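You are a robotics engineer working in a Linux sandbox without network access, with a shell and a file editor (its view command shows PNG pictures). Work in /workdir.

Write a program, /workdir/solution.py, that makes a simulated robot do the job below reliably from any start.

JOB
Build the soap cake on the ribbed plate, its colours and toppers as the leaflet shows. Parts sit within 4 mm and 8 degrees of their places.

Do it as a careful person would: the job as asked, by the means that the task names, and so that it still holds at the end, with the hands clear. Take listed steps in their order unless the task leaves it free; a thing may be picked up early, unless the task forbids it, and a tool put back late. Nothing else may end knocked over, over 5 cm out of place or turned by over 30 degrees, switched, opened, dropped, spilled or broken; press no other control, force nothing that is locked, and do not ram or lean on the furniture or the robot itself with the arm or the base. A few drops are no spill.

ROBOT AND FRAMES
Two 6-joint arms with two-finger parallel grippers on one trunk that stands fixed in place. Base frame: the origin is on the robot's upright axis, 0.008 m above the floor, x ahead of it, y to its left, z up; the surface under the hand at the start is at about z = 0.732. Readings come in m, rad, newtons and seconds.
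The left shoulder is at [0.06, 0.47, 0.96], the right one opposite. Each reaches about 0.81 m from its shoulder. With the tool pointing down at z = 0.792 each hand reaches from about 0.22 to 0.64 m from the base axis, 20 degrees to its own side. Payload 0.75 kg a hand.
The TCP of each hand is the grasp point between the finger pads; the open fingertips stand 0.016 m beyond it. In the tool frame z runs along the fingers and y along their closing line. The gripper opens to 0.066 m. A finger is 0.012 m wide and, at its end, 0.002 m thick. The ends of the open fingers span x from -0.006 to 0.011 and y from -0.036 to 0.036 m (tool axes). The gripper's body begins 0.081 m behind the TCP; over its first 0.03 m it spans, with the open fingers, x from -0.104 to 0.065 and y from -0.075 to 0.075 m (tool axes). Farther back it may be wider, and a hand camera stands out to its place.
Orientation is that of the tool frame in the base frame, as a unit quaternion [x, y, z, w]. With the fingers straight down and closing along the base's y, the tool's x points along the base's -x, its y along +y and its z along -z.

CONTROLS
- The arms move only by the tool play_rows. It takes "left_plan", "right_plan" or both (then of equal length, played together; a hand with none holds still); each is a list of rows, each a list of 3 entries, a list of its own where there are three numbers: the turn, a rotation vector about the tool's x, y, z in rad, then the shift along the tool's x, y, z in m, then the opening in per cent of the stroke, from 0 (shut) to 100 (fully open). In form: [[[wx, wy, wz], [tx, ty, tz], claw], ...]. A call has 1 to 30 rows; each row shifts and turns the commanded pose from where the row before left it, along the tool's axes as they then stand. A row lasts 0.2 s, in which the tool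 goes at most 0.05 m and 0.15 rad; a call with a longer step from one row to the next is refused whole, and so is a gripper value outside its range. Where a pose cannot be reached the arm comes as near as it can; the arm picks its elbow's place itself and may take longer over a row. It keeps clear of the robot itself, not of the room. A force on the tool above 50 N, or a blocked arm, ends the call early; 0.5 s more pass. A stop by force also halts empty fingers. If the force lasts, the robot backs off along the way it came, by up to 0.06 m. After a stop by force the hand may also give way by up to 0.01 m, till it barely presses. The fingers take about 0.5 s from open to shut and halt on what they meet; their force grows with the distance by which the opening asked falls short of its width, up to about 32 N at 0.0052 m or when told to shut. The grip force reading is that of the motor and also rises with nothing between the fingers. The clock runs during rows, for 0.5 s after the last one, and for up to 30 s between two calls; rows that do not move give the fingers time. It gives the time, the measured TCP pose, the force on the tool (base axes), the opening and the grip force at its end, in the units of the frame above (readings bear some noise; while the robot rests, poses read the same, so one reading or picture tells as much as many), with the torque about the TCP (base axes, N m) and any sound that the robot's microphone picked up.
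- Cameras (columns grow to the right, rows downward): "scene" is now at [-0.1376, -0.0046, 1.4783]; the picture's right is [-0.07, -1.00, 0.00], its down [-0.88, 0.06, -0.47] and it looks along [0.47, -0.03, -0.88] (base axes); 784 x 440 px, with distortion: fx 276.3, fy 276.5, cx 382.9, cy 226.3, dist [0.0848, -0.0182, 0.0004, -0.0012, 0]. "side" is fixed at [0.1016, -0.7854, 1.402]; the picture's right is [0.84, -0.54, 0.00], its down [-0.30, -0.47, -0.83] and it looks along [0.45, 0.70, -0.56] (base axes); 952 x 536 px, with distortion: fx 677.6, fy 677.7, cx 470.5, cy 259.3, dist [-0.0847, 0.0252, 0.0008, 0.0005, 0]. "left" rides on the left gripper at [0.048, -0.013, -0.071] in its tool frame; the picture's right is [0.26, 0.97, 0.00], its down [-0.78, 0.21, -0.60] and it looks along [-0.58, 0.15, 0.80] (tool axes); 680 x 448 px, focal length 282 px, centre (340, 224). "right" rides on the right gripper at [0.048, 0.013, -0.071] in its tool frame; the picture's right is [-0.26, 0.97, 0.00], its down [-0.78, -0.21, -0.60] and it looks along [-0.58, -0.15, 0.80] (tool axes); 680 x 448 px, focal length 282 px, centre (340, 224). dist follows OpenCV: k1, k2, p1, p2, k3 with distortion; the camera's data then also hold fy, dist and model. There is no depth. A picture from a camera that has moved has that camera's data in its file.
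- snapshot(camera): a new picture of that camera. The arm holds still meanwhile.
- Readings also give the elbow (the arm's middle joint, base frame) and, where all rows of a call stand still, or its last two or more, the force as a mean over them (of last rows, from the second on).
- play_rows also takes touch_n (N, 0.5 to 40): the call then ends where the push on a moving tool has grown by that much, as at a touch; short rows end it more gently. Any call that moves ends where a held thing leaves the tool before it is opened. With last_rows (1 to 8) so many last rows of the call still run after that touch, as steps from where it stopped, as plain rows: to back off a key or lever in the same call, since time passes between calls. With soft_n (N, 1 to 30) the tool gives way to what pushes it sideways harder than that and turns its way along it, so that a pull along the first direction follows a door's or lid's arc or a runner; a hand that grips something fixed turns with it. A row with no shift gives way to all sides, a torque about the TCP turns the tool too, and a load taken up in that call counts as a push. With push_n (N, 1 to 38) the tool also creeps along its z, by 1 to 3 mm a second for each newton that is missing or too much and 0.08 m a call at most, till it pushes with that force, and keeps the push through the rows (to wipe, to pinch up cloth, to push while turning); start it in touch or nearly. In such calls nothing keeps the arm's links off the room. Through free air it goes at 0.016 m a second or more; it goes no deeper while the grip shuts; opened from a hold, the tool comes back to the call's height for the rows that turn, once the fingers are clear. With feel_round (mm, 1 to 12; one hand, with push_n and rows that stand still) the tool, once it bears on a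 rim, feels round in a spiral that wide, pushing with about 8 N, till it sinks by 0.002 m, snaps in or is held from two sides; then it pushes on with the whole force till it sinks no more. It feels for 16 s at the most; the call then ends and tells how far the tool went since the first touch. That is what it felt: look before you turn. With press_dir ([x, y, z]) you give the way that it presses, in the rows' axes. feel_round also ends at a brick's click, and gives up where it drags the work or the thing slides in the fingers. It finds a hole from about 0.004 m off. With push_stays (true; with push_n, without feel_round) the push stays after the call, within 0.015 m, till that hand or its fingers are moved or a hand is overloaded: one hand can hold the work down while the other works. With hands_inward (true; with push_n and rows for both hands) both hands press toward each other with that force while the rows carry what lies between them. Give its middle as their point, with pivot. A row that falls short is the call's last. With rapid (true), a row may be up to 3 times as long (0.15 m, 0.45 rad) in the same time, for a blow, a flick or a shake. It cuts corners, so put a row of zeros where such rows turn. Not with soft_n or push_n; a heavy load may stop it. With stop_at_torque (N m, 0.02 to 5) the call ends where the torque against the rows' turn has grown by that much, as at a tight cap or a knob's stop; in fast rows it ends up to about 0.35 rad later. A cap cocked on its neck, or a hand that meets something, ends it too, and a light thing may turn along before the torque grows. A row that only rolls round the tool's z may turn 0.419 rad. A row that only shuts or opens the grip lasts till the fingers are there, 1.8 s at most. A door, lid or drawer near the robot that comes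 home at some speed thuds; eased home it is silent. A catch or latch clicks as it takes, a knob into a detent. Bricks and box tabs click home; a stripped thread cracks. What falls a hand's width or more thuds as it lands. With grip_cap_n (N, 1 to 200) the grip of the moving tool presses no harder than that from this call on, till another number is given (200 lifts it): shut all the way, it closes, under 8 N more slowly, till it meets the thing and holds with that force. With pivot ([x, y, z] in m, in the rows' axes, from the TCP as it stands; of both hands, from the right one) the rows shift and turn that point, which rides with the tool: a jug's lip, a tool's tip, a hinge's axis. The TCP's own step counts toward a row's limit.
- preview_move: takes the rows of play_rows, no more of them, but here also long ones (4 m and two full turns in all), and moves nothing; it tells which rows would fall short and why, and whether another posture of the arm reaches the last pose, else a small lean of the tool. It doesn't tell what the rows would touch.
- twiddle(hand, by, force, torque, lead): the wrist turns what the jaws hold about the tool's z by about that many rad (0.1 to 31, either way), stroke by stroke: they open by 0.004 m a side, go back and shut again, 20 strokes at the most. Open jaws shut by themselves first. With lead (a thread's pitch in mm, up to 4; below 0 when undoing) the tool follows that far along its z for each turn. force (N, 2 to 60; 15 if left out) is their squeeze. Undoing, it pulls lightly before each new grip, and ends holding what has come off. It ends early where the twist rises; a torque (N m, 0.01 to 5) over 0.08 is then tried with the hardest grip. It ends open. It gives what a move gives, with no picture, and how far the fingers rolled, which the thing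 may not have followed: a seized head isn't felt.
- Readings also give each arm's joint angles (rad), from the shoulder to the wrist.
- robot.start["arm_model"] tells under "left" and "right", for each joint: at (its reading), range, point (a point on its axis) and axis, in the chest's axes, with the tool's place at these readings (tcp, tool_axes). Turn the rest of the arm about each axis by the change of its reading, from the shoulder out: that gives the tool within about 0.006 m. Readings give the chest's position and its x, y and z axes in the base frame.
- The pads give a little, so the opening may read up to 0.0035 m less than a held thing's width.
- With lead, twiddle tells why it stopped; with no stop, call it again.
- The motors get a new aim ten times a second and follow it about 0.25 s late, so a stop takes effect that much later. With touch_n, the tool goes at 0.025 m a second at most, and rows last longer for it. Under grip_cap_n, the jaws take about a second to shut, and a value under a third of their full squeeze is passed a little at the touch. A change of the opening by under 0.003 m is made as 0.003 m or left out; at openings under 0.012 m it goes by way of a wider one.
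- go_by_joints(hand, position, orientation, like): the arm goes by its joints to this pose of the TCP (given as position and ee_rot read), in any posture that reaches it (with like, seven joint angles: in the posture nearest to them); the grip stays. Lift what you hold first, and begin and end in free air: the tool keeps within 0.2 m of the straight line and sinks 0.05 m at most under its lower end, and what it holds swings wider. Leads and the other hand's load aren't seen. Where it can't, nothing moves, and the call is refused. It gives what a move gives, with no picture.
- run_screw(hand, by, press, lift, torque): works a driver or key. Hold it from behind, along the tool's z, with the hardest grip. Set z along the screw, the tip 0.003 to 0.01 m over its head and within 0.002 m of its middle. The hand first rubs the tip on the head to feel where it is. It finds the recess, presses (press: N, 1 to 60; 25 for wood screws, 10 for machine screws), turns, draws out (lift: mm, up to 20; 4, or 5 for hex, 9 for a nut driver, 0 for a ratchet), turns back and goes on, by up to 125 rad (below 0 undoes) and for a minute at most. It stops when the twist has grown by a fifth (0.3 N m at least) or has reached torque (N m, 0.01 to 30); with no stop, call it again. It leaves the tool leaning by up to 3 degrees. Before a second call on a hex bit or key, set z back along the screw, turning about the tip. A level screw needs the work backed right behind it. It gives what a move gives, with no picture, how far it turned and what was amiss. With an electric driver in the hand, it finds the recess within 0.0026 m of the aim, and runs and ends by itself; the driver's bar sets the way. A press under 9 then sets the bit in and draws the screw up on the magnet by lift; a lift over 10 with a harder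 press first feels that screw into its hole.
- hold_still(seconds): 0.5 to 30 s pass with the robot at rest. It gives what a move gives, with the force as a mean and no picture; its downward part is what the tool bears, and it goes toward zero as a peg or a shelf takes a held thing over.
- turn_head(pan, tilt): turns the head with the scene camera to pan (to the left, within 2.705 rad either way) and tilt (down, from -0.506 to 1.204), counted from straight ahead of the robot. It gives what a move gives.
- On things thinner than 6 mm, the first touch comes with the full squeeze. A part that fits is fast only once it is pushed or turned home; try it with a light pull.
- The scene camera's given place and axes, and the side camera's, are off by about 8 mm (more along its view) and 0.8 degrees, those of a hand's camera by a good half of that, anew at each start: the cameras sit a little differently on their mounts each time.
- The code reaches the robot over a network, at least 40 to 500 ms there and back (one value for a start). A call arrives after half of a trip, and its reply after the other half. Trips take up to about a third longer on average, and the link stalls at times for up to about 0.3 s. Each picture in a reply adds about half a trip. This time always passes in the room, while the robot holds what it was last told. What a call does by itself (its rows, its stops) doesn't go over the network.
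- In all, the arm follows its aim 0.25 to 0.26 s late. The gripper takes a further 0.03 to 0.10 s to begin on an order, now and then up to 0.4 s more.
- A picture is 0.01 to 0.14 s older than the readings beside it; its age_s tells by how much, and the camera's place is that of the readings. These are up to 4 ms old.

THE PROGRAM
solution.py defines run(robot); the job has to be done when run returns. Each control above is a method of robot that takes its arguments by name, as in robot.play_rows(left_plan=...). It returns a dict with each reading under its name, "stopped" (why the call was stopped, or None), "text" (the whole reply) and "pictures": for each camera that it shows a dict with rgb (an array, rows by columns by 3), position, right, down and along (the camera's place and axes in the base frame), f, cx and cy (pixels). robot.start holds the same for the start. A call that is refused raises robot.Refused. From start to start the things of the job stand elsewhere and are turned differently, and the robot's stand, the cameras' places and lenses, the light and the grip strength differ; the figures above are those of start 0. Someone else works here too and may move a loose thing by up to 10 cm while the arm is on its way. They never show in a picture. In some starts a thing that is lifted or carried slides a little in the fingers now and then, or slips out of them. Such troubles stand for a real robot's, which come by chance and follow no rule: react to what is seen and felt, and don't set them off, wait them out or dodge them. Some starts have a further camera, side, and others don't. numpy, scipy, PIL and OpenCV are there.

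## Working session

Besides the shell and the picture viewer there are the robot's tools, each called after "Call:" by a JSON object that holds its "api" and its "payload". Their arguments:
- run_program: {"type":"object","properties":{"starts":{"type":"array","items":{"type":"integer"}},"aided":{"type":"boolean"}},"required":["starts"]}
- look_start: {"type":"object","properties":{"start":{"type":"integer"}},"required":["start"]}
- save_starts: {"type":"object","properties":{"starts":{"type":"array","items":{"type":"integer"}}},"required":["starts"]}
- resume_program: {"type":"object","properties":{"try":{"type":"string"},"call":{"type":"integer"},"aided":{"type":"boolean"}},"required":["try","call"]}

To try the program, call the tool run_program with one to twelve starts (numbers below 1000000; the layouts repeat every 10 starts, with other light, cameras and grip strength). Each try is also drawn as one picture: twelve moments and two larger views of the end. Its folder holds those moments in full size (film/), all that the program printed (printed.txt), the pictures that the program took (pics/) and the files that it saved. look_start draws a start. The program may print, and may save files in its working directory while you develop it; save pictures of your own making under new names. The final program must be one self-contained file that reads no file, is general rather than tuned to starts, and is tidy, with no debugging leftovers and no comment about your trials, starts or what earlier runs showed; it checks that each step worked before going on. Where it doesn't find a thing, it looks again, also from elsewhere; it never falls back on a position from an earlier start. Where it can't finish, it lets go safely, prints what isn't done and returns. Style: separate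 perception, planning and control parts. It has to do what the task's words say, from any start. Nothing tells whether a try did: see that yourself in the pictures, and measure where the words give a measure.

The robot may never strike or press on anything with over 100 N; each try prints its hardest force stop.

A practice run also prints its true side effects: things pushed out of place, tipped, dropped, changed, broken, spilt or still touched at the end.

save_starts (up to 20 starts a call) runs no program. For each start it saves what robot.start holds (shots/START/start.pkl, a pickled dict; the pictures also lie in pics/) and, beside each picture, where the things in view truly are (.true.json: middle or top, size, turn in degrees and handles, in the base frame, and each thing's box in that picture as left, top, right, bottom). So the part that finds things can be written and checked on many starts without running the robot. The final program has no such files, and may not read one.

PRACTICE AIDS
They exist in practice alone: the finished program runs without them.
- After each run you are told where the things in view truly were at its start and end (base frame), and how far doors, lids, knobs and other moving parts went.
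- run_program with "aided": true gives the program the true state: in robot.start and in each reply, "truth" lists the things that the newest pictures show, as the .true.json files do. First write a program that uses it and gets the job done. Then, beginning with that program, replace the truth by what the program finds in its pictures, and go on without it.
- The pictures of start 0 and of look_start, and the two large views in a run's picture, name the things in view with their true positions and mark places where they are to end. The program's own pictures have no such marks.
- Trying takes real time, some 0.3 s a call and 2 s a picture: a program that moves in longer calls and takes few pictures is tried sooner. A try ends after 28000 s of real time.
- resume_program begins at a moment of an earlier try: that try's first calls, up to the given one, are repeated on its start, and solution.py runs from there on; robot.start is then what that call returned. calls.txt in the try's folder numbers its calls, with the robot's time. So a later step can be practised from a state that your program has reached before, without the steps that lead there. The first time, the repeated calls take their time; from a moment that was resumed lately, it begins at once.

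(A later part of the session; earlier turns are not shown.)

```bash
cd /workdir && grep -A8 "TAKE the green" /tmp/a.txt | grep -E "TAKE|plan|put" | head -8 | cut -c1-130; grep -E -A9 "TAKE.*rose" /tmp/a.txt /tmp/b.txt -h | grep -E "TAKE|plan|put" | cut -c1-130; grep -B14 -A3 "fell" /tmp/b.txt | cut -c1-150
```

```text
[294] TAKE the green wedge in slot 1 ('green', 'wedge') [ 0.452 -0.264  0.76 ] tilt 0
[294]   plan right famfull skew0 lean0 cost2.7 q[ 0.49  0.59  1.69 -0.01  0.81  1.42]
[305]   put True right famfull skew0 lean0 cost2.6 q[ 0.71  1.14  0.59 -0.02  1.18 -1.58]
[320] TAKE the green wedge in slot 5 ('green', 'wedge') [0.551 0.122 0.76 ] tilt 0
[320]   plan left famfull skew0 lean10 cost7.3 q[-0.65  1.01  0.8   0.14  1.1  -0.97]
[336]   put False left famfull skew0 lean10 cost7.3 q[-1.    0.83  1.16 -0.12  0.87  0.61]
[344] TAKE the green wedge in slot 5 ('green', 'wedge') [ 0.341 -0.02   0.76 ] tilt 0
[344]   plan right famfull skew0 lean0 cost0.4 q[ 1.02  0.85  1.19 -0.02  1.05 -0.59]
[620] TAKE the pink rose in the middle ('pink', 'rose') [0.758 0.263 0.762] tilt 0
[620]   plan left fam0.1 short skew0 lean45 cost13.3 q[-0.21  1.16  0.73 -0.45  0.39  0.61]
[632]   put True left fam0.1 short skew0 lean45 cost5.3 q[-0.78  1.13  0.59 -0.61  0.71  0.92]
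[86] TAKE None ('pink', 'rose') [0.672 0.053 0.775] tilt 0
[86]   plan left famfull skew0 lean50 cost13.4 q[-0.63  1.17  0.75  0.31  0.32 -0.24]
[102]   put False left famfull skew0 lean50 cost9.8 q[ 0.39  0.72  1.71 -0.41  1.44  2.79]
[629] TAKE the pink rose in the middle ('pink', 'rose') [0.379 0.501 0.775] tilt 0
[629]   plan left famfull skew0 lean30 cost0.6 q[ 0.38  0.42  2.11 -0.55  0.89  2.48]
[641]   put True left famfull skew0 lean30 cost0.2 q[-0.85  0.88  0.95  0.16  0.75 -0.11]
[606] TAKE the pink rose in the middle ('pink', 'rose') [0.689 0.51  0.763] tilt 0
[606]   plan left famfull skew0 lean30 cost0.1 q[ 0.09  0.91  1.22 -0.1   0.54  0.18]
[618]   put True left famfull skew0 lean30 cost0.1 q[-0.83  0.65  1.47 -0.12  0.55  0.2 ]
[650] TAKE the pink rose in the middle ('pink', 'rose') [0.687 0.59  0.766] tilt 42
[650]   plan left famfull skew0 lean30 cost2.6 q[ 0.09  1.08  0.78  0.37  0.98 -2.84]
[656]   plan left famfull skew0 lean80 cost8.7 q[ 0.2   0.9   1.2  -0.14  0.45 -2.77]
[668]   put True left famfull skew0 lean80 cost8.1 q[-0.89  1.08  0.85  1.03  1.58 -2.01]
[699] TAKE the pink rose in the middle ('pink', 'rose') [0.509 0.314 0.77 ] tilt 0
[699]   plan left famfull skew0 lean30 cost0.5 q[-0.15  0.61  1.79 -0.79  0.65  1.83]
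[711]   put True left famfull skew0 lean30 cost0.2 q[-0.67  0.57  1.58  0.56  0.56 -0.93]
[666]   grip 36.2
[668]     inhand True [-0.   0.7 -0.1 -0.  -0.2 -0.1] sup 0.96 50
[668]   put True left famfull skew0 lean80 cost8.1 q[-0.89  1.08  0.85  1.03  1.58 -2.01]
[671]     inhand True [-0.   0.3 -0.   0.  -0.  -0.1] sup 0.94 49
[671]     cake [ 0.1  0.1  0.1 -0.5 -0.1 -0.3] sup 0.98 54 part [-17.7   9.9   0.   -4.3  -9.5  53. ]
[671]   JUDGE core None True [ 0.1 -0.1  0.  -0.   0.2  0.2] sup 1.00 30
[673]     align [-0.6  1.  -0.5] 2
[674]     align [0.5 0.3 0.6] 1
[675]     inhand True [-0.  -0.2  0.3  0.1 -0.1 -0. ] sup 0.94 49
[675]     cake [-0.  -0.  -0.2  0.   0.  -0.1] sup 1.00 51 part [-17.   10.1  -0.    0.5   0.4  18.7]
[675]   JUDGE core None True [ 0.1 -0.1  0.  -0.   0.2  0.2] sup 1.00 34
[676]     align [-0.   0.2 -0.2] 1
[679]     inhand True [ 0.  -0.2 -0.  -0.1  0.1  0.1] sup 0.93 26
[679]     cake [ 0.1 -0.   0.2  0.   0.2  0. ] sup 1.00 26 part [-17.2   9.7  -0.    1.1   0.6   5.5]
   ** fell ('pink', 'rose') [0.511 0.315 0.768] 0.0
[682]   JUDGE rose None False [ 0.   0.2  0.  -2.3  0.4 -0.2] sup 0.21 38
[685]   JUDGE wedge 1 True [ 0.  -0.4  0.2  0.1  0.4  0.8] sup 0.96 28
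[685]   JUDGE wedge 2 True [-1.2 -0.6  0.4  0.3 -0.7  0.7] sup 1.00 26
```

```bash
cd /workdir && ls && wc -l src/*.py && cat build.sh && cat exp/dev.py && cat exp/x1.py && ls tries 2>/dev/null | tail -20
```

```text
__pycache__
bak
build.sh
exp
pics
runs
shots
solution.py
src
start0
view
   151 src/00_geometry.py
   154 src/10_armmodel.py
   313 src/20_shapes.py
   273 src/30_fitting.py
    95 src/35_calibration.py
   379 src/40_survey.py
    91 src/45_leaflet.py
   508 src/50_planning.py
   177 src/60_control.py
   146 src/70_scouting.py
   224 src/75_handling.py
   124 src/80_job.py
  2635 total
#!/bin/sh
# usage: ./build.sh [extra.py ...]   extras are appended (development only)
cd /workdir && cat src/*.py "$@" | python3 -c "import sys;sys.stdout.write(sys.stdin.read().rstrip()+'\n')" > solution.py && python3 -m py_compile solution.py && wc -l solution.py
# ---- development only: logging ----
import pickle as _pk, time as _tm, traceback as _tb, sys as _sys
np.set_printoptions(linewidth=200,suppress=True,precision=3)
class _D: fits=[]; log=[]; job=None; n=0; truth=None; marks=[]
class _Rec:
    def __init__(s,r): s._r=r; s.start=r.start; s.Refused=r.Refused; _D.log=[('start',{},{k:v for k,v in r.start.items() if k!='pictures'})]; _D.n=0; _D.marks=[]
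    def __getattr__(s,name):
        def call(**kw):
            w=_D.job.world
            if _D.log[-1][0]=='snapshot' and getattr(_D,'view',None) is not None:
                v=_D.view; _D.marks.append(dict(n=_D.n,where=_D.where,pose=v.pose,light=getattr(v,'light',None),scale=w.scale,level=w.level,things=[(t.shape.name,t.colour,t.pose,'held' if t in w.held else 'cake' if t in w.cake else 'loose') for t in w.things if t is not w.leaflet],tool=v.fingers[0].pose if v.fingers else None))
            _D.n+=1
            try: r=getattr(s._r,name)(**kw)
            except s.Refused as e: _D.log.append((name,kw,str(e))); _p('REFUSED',name,e); raise
            c=dict(r); c['pictures']={k:{a:b for a,b in p.items() if a!='rgb'} for k,p in r.get('pictures',{}).items()}
            if name=='snapshot':
                _D.where='/'.join(f.name for f in _tb.extract_stack()[:-1] if f.name not in('call','look','run','build','advance','<module>','w') and f.filename.split('/')[-1][:2] in('so','60','70','75','80','<s'))
                if type(s._r).__name__=='Mock': cv2.imwrite('%03d_%s.png'%(_D.n,kw['camera']),r['pictures'][kw['camera']]['rgb'][:,:,::-1])
            if r.get('stopped'): _p('STOP',r['stopped'])
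            _D.log.append((name,kw,c)); return r
        return call
def _p(*a): print('[%d]'%_D.n,*a,flush=True)
def _six(P): return (untwist(P)*np.r_[[1/DEG]*3,[1e3]*3]).round(1)
def _wrap(cls,name,before=None,after=None):
    f=getattr(cls,name) if cls else globals()[name]
    def w(*a,**k):
        b=before(*a,**k) if before else None; r=f(*a,**k)
        if after: after(r,b,*a,**k)
        return r
    setattr(cls,name,w) if cls else globals().__setitem__(name,w)
def _sd(s): return 'None' if s is None else '%s fam%s skew%d lean%d cost%.1f q%s'%(s.side,s.grasp.family[0],s.grasp.skew,s.grasp.lean,s.cost,s.q.round(2))
_wrap(Job,'run',before=lambda s:setattr(_D,'job',s))
_wrap(View,'__init__',before=lambda s,*a,**k:setattr(_D,'view',s))
_wrap(None,'calibrate',after=lambda r,b,*a:_p('calib',r[0][:3,3],'yaw %.1f'%(heading(r[0][:,0])/DEG),'scale %.3f'%(r[1]*_D.job.world.scale),len(r[2]),'misfit',np.percentile(r[2],[50,75,100]).round(1)))
_wrap(LeafletReader,'steps',after=lambda r,b,s:_p('steps',r and ' '.join(p[0].colour+''.join(str(x.slot)[0] for x in p) for p in r)))
_wrap(Handler,'take',before=lambda s,part,place,*a:_p('TAKE',place,part.kind,part.centre,'tilt %d'%(tilt_of(part.pose)/DEG)))
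_wrap(Transfer,'take',after=lambda r,b,s:_p('  plan',_sd(r)))
_wrap(Transfer,'put',after=lambda r,b,*a:_p('  put',r[1],_sd(r[0])))
_wrap(Arm,'align',before=lambda *a,**k:_D.n,after=lambda r,b,*a,**k:_p('    align',(r*1e3).round(1),_D.n-b))
_wrap(Arm,'grip',after=lambda r,b,s:_p('  grip %.1f'%(s.width*1e3)))
_wrap(None,'fit',after=lambda *a,**k:_fit(*a,**k))
_wrap(None,'find_in_hand',before=lambda v,p,*a:p.pose,after=lambda r,b,v,p,t,*a:_p('    inhand',bool(r),_six(shift(-PAD)@inv(t)@p.pose@inv(b)@t@shift(PAD)),'sup %.2f'%_D.fit.support,_D.fit.count))
def _rel():
    w=_D.job.world; g=getattr(_D,'place',None)
    return _six(inv(w.seat(g))@least_move(w.held[0].shape,w.seat(g),w.held[0].pose)@w.seat(g)) if w.held and g else ''
_wrap(Handler,'insert',before=lambda s,a,st,p:setattr(_D,'place',p))
_wrap(Handler,'watch_cake',before=lambda s,*a:s.world.plate.pose,after=lambda r,b,s,*a:_p('    cake',_six(inv(b)@s.world.plate.pose),'sup %.2f'%_D.fit.support,_D.fit.count,'part',_rel()))
def _fit(r,b,v,T,*a,**k): _D.fit=r; _D.fits.append((r,T[0],T[0].pose)); del _D.fits[:-200]
def _judged(r,seat,w,v,p):
    f,t,P=_D.fits[0]
    if r is not None: _p('  JUDGE',p.name,p.slot,r,_six(inv(seat)@least_move(t.shape,seat,P)@seat),'sup %.2f'%f.support,f.shown)
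_wrap(World,'judge',before=lambda w,v,p:(_D.fits.clear(),w.seat(p))[1],after=_judged)
_wrap(None,'best_fit',before=lambda *a,**k:_D.fits.clear(),after=lambda r,b,*a,**k:setattr(_D,'fit',max((f[0] for f in _D.fits),key=lambda f:f.closeness)))
_wrap(Scout,'survey',after=lambda r,b,s:_p('survey',s.world.plate.pose[:3,3],dict(Counter(t.shape.name for t in s.world.loose))))
_wrap(Scout,'get_bearings',after=lambda r,b,s:_p('stock',dict(Counter(t.shape.name for t in s.world.loose))))
_run=run
def run(robot):
    t0=_tm.process_time(); _D.view=None
    try: _run(_Rec(robot))
    except Exception: _tb.print_exc(file=_sys.stdout)
    finally: _pk.dump((_D.log,_D.marks),open('log.pkl','wb')); _p('cpu %.0f'%(_tm.process_time()-t0))
_wrap(None,'best_shove',after=lambda r,b,m,w,T,s:_p('SHOVE',T[0].kind,T[0].centre,r and (r[0],r[1].round(2),(r[3]-r[2])[:3,3])))


# ---- experiment: rests of toppers ----
_rp=Transfer.relay_poses.func
def _relay_poses(s):
    sh=s.thing.shape; a=_D.want*DEG; s.thing.shape=replace(sh,undersides=(np.sin(a)*X-np.cos(a)*Z,))
    try: return _rp(s)
    finally: s.thing.shape=sh
Transfer.relay_poses=cached_property(_relay_poses); Transfer.relay_poses.__set_name__(Transfer,'relay_poses')
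Scout.read_leaflet=lambda s:[]
def _build(s):
    w=s.world; res=[]
    for name,tilts in (('swirl',(0,0,40,50,70,80,90,45,75,85)),('rose',(0,0,46,95,46,0)),('berry',(0,64,95,64,0))):
        at=np.array([.42,-.25,.75])
        for t in tilts:
            _D.want=t
            try:
                if not any(p.shape.name==name for p in w.loose): s.scout.survey()
                part=min((p for p in w.loose if p.shape.name==name),key=lambda p:length(p.centre-at))
                s.handler.take(part,None); part=w.held[0]; t0=tilt_of(part.pose)/DEG; s.handler.deliver(None); at=part.centre
                T=[x for x in _D.log[-1][2].get('truth') or [] if name in x['name']]; T=min(T,key=lambda x:length(at-x['centre'])) if T else None
                res.append('%s %d>%d=%s'%(name[0],t0,t,T and '%s(%d)'%(T.get('tilt'),1e3*length(at-T['centre'])))); _p('RESULT',res[-1])
            except Exception as e:
                _p('TROUBLE',repr(e)); res.append('%s >%d !'%(name[0],t))
                with suppress(Trouble):
                    s.handler.get_clear()
                    if w.held: s.handler.deliver(None)
                    s.scout.survey()
    s.wind_up(); print(' '*2500); print(' | '.join(res))
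Job.build=_build
```

```bash
cd /workdir && cat src/80_job.py src/75_handling.py
```

```text
# =============================================================================
# The job
# =============================================================================

TRIES_PER_PLACE = 16


class Job:
    """Goes through the leaflet's steps, always starting from what the cameras have shown."""

    def __init__(self, robot):
        self.world = World()
        self.body = Body(robot, self.world)
        self.scout = Scout(self.body)
        self.handler = Handler(self.body, self.scout)
        self.steps = []
        self.errands = []       # where to try to bring the held part, before it is put aside
        self.examined = None    # the blocked part, once a close look has made sure how it lies
        self.rescues = Counter()

    def open_places(self):
        """The unfilled places of the first step that is not finished."""
        for step in self.steps:
            places = [place for place in step if place not in self.world.built]
            if places:
                return places
        return []

    def fetch(self, places):
        """Take a part for one of the places, or do what brings that nearer."""
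        world, kind = self.world, places[0].kind
        if not world.parts(kind):
            self.scout.search(kind)
        part, place = pair_up(self.body.models, world, world.parts(kind), places)[0]
        try:
            self.errands = [place, place]
            self.handler.take(part, place)
        except Blocked:
            part = min(world.parts(kind), key=lambda other: length(other.centre - part.centre))
            self.errands, examined, self.examined = [], self.examined, None
            if part is examined:
                self.handler.make_way(part, place)
            else:
                self.examined = self.scout.examine(part, [self.scout.close_up(part)])

    def rescue(self, part):
        """Take a part early, to put it where it stays within reach."""
        self.rescues[part.kind] += 1
        self.errands = []
        if part.seen_from > 0.3:
            self.scout.examine(part, [self.scout.close_up(part)])
        else:
            self.handler.take(part, None)

    def advance(self):
        world, places = self.world, self.open_places()
        if world.held:
            place = self.errands.pop() if self.errands else None
            self.handler.deliver(place if place in places and not world.unsure else None)
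        elif world.unsure:
            self.scout.inspect()
        else:
            for part in parts_to_rescue(self.body.models, world, self.steps):
                if self.rescues[part.kind] < 5:
                    return self.rescue(part)
            self.fetch(places)

    def recover(self):
        """After trouble, take stock anew; a part that has slipped out may be in its place."""
        self.handler.get_clear()
        self.scout.survey()
        places = self.open_places()
        if places and not self.world.held:
            on_table = [part for part in self.world.parts(places[0].kind) if not self.world.on_cake(part)]
            if len(on_table) < len(places):
                self.world.unsure.update(places)

    def build(self):
        """Fill all places; it is done when a last inspection has found every part in its own."""
        world, tries, troubled, inspected = self.world, Counter(), False, False
        while self.open_places() or world.unsure or not inspected:
            if not (self.open_places() or inspected):
                world.unsure = set(world.built)
            inspected = not self.open_places()
            tries[len(world.built)] += not world.held or troubled
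            if tries[len(world.built)] > TRIES_PER_PLACE:
                raise Trouble("there is no headway after many tries")
            try:
                if troubled:
                    self.recover()
                self.advance()
                troubled = False
            except (Trouble, self.body.robot.Refused) as trouble:
                print(f"Looking again: {trouble}.")
                troubled = True

    def wind_up(self):
        """Leave with empty hands, clear of the work."""
        for _ in range(4):
            with suppress(Trouble, self.body.robot.Refused):
                self.handler.get_clear()
                if self.world.held:
                    self.handler.deliver(None)
                return self.body.park()

    def run(self):
        try:
            for arm in self.body.arms.values():
                arm.get_in_step()
            self.scout.get_bearings()
            self.steps = self.scout.read_leaflet()
            self.build()
            print("The cake is built.")
        except (Trouble, self.body.robot.Refused) as trouble:
            undone = [str(place) for step in self.steps for place in step
                      if place not in self.world.built or place in self.world.unsure]
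            print(f"Stopping: {trouble}. Not done: {', '.join(undone) or 'the whole cake'}.")
        self.wind_up()


def run(robot):
    Job(robot).run()


# =============================================================================
# Control: taking parts and putting them in place
# =============================================================================

class Handler:
    """Takes and places parts, and checks each move with the hand's camera."""

    def __init__(self, body, scout):
        self.body, self.world, self.scout = body, body.world, scout
        self.shunned = []       # postures in which something has gone wrong

    @contextmanager
    def trying(self, stand):
        try:
            yield self.body.arms[stand.side]
        except Trouble:
            self.shunned.append((stand.side, stand.q))
            raise

    def transfer(self, part, place):
        seat = release_pose(place, self.world) if place else None
        return Transfer(self.body.models, self.world, part, seat, self.shunned)

    def hover(self, arm, tool, near):
        self.body.travel(arm, arm.model.solve(tool, near))
        return arm.look()

    def take(self, part, place):
        """Take a part so that it can go on to its place; with no place, just to move it away."""
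        world, views = self.world, []
        for attempt in range(4):
            stand = self.transfer(part, place).take()
            if stand is None:
                raise Blocked(f"no hand can take the {part.shape.name} as it would have to")
            with self.trying(stand) as arm:
                arm.opening, expected = opening_for(stand.grasp.width, taking=True), part.pose
                posture = lookout(arm.model, world, stand, part, arm.opening)
                view = self.body.look_from(arm.side, posture)
                views.append(view)
                part = self.scout.examine(part, views)
                tool = least_move(part.shape, expected, part.pose) @ stand.tool
                change = untwist(shift(-PAD) @ inv(stand.tool) @ tool @ shift(PAD)) / (1 + attempt)
                if (view is views[-1] and length(change[:3]) < 8 * DEG and length(change[3:]) < 6 * MM
                        and spare_room(tool[None], arm.opening, world.others(part), world.level) > -3 * MM):
                    self.close_in(arm, part, tool, views[-3:] if part.toppled else [view])
                    return self.lift(arm, part, stand.grasp.width)
        raise Trouble(f"the {part.shape.name} seems to lie differently at each look")

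    def close_in(self, arm, part, tool, views):
        """Bring the open fingers round a part, looking at it again on the way."""
        above = (part.corners[:, 2].max() + 5 * MM - carry(tool, PAD)[2]) / unit(Z - tool[:3, 2])[2]
        for distance in (above, 0):
            arm.align(backed(tool, distance), PAD, 2 * MM, tries=3)
            views.append(arm.look())
            before = part.pose
            if distance and part.shape.name in HEADS:
                self.world.orient(views, part)
                if before[:3, 2] @ part.pose[:3, 2] < np.cos(20 * DEG):
                    raise Trouble(f"the {part.shape.name} lies otherwise than it seemed")
            if not fit(views[-3:], [part], self.world.things, rest_doubt(part, self.world.level, 3)).good:
                raise Trouble(f"the {part.shape.name} is no longer where it was")
            tool = least_move(part.shape, before, part.pose) @ tool
        if length(arm.align(tool, PAD, 1.0 * MM)) > 4.5 * MM:
            raise Trouble(f"the fingers do not get round the {part.shape.name}")

    def lift(self, arm, part, width):
        arm.grip()
        if abs(arm.width + 2 * MM - width) > 6 * MM:
            raise Trouble(f"the fingers did not close on the {part.shape.name} as planned")
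        arm.load, arm.in_hand = part, centred(part.shape, inv(arm.tool) @ part.pose)
        self.world.forget(part)
        self.world.held = [part]
        arm.rise(0.055)
        self.check_load(arm, arm.look())

    def check_load(self, arm, view):
        """Measure how the part sits in the fingers."""
        if not find_in_hand(view, arm.load, arm.tool, self.world.things):
            raise Trouble(f"the {arm.load.shape.name} is not in the fingers as it was")
        arm.in_hand = inv(arm.tool) @ arm.load.pose

    def deliver(self, place):
        """Bring the held part to its place, or to a spot from which it can be taken better."""
        arm = next(arm for arm in self.body.arms.values() if arm.load)
        stand, final = self.transfer(arm.load, place).put(arm.side, arm.in_hand)
        if stand is None:
            stand, final = self.transfer(arm.load, None).put(arm.side, arm.in_hand)
        if stand is None:
            raise Trouble(f"there is no room to set the {arm.load.shape.name} down")
        with self.trying(stand):
            if final:
                self.insert(arm, stand, place)
            else:
                self.set_down(arm, stand)

    def let_go(self, arm):
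        self.world.held = []
        arm.release()
        arm.glide(backed(arm.tool, 0.06))
        return arm.look()

    def set_down(self, arm, stand):
        part, world = arm.load, self.world
        pose = stand.tool @ inv(stand.grasp.pose)

        def over_table(height):
            tool = holding(part.shape, pose, arm.in_hand, stand.tool)
            lowest = carry(tool @ arm.in_hand, part.shape.corners)[:, 2].min()
            return shift((world.level + height - lowest) * Z) @ tool

        view = self.hover(arm, backed(over_table(0), 0.07), stand.q)
        with suppress(Trouble):
            self.check_load(arm, view)
        world.review(view)
        if spare_room(over_table(2 * MM)[None], opening_for(arm.width, taking=False), world.others(part),
                      world.level - 3 * MM, carry(arm.in_hand, part.shape.corners)) < -MM:
            raise Trouble("the spot is not free")
        arm.align(over_table(0.05), PAD, 3 * MM)
        arm.align(over_table(5 * MM), PAD, 1.5 * MM)
        arm.glide(over_table(-2 * MM), free=False)
        view = self.let_go(arm)
        part.pose, part.seen_from = at_rest(part.shape, part.pose, world.level), np.inf
        world.loose.append(part)
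        world.review(view)

    def watch_cake(self, arm, view):
        """Measure the held part and the cake from where the hand is."""
        self.check_load(arm, view)
        if not self.world.track_cake(view):
            raise Trouble("the cake is not where it was")

    def watch_socket(self, arm, view, place):
        self.watch_cake(arm, view)
        if place.name in HEADS and self.world.judge(view, self.world.below(place)) is False:
            self.world.unsure.add(self.world.below(place))
            raise Trouble(f"{self.world.below(place)} does not seem to sit right")

    def insert(self, arm, stand, place):
        part, world = arm.load, self.world
        lip = socket_depth(place, world)
        slant = tipped(part.shape, (inv(world.seat(place)) @ stand.tool @ inv(stand.grasp.pose))[:3, 2])

        def over_seat(height):
            """The tool's pose, and the point of its frame that has to be right."""
            core_room = np.interp(height + 2 * slant[2, 3], [0, lip], [1.5 * MM, 0.4 * MM])
            pose = world.seat(place) @ shift([core_room * (place.name == "wedge"), 0, height]) @ slant
            return holding(part.shape, pose, arm.in_hand, stand.tool), arm.in_hand[:3, 3]

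        top = max(thing.corners[:, 2].max() for thing in world.cake)
        clear = max(top - world.seat(place)[2, 3], lip) + 12 * MM
        world.level_cake()
        self.watch_socket(arm, self.hover(arm, backed(over_seat(clear)[0], 0.02), stand.q), place)
        arm.align(*over_seat(clear), 1.5 * MM)
        arm.align(*over_seat(lip + 5 * MM), 1.5 * MM)
        for attempt in range(5):
            self.watch_socket(arm, arm.look(), place)
            arm.align(*over_seat(lip + 3 * MM), 0.8 * MM)
            self.work_in(arm, over_seat, lip, (1.2 + 0.4 * attempt) * MM)
            arm.glide(*over_seat(3 * MM if place.name in HEADS else -MM), free=False)
            self.watch_cake(arm, arm.look())
            if (part.pose - world.seat(place) @ slant)[2, 3] < 0.6 * lip:
                return self.leave_in(arm, place)
            arm.glide(*over_seat(lip + 6 * MM))
        raise Trouble(f"{place} does not go in")

    def work_in(self, arm, over_seat, lip, radius):
        """Lower the part past the socket's lip in small circles, so that it finds its way in."""
        upper, point = over_seat(lip + 1.5 * MM)
        ends = [arm.model.solve(tool, arm.q, point) for tool in (upper, over_seat(lip - 3 * MM)[0])]
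        share = np.linspace(0, 1, 21)
        circles = np.tile(ring(7), (3, 1)) * radius * np.minimum(1, 4 * (1 - share))[:, None]
        nimble = np.array([1, 0, 0.3, 1, 1, 0])
        rates = np.linalg.pinv(arm.model.jacobian(arm.q, point)[3:] * nimble, 0.05) * nimble[:, None]
        arm.follow(np.linspace(*ends, len(share)) + circles @ rates.T, free=False)

    def leave_in(self, arm, place):
        """Let the part go; its place stays unsure till a picture has shown it well filled."""
        world = self.world
        world.built[place] = replace(arm.load, pose=world.seat(place))
        world.unsure.add(place)
        view = self.let_go(arm)
        if world.track_cake(view):
            world.judge(view, place)

    def make_way(self, part, place):
        """Put aside what blocks a part; failing that, push the part, or draw the plate nearer."""
        world, models = self.world, self.body.models
        blockers = parts_in_the_way(models, world, part, place)
        for thing in blockers:
            with suppress(Blocked):
                return self.take(thing, None)
        if blockers or np.isfinite(self.transfer(part, place).finish).any():
            thing = [*blockers, part][0]
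            thing.seen_from = np.inf
            self.shove([thing], list(strokes_on_part(world, thing)))
        else:
            self.shove(world.cake, list(strokes_on_plate(models, world, place)))
        raise Trouble(f"the {part.shape.name} could not be brought to its place as things lay")

    def shove(self, moved, strokes):
        plan = strokes and best_shove(self.body.models, self.world, moved, strokes)
        if plan:
            side, q, start, end = plan
            arm = self.body.arms[side]
            arm.opening = 0
            self.body.travel(arm, arm.model.solve(backed(start, 0.07), q))
            arm.align(backed(start, 0.015), PAD, 1.5 * MM)
            arm.align(start, PAD, 1.0 * MM, tries=3)
            arm.glide(end, free=False)

    def get_clear(self):
        """After trouble: open empty hands, and take them up from the work."""
        for arm in self.body.arms.values():
            if arm.load:
                arm.play([arm.command])
            if arm.load and arm.width < 4 * MM:
                arm.load, self.world.held = None, []
            if not arm.load and arm.opening == 0 and arm.width > 1.5 * MM:
                arm.release()
            height = carry(arm.tool, PAD)[2] - self.world.level
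            if height < 0.13:
                arm.rise(0.14 - height)
```

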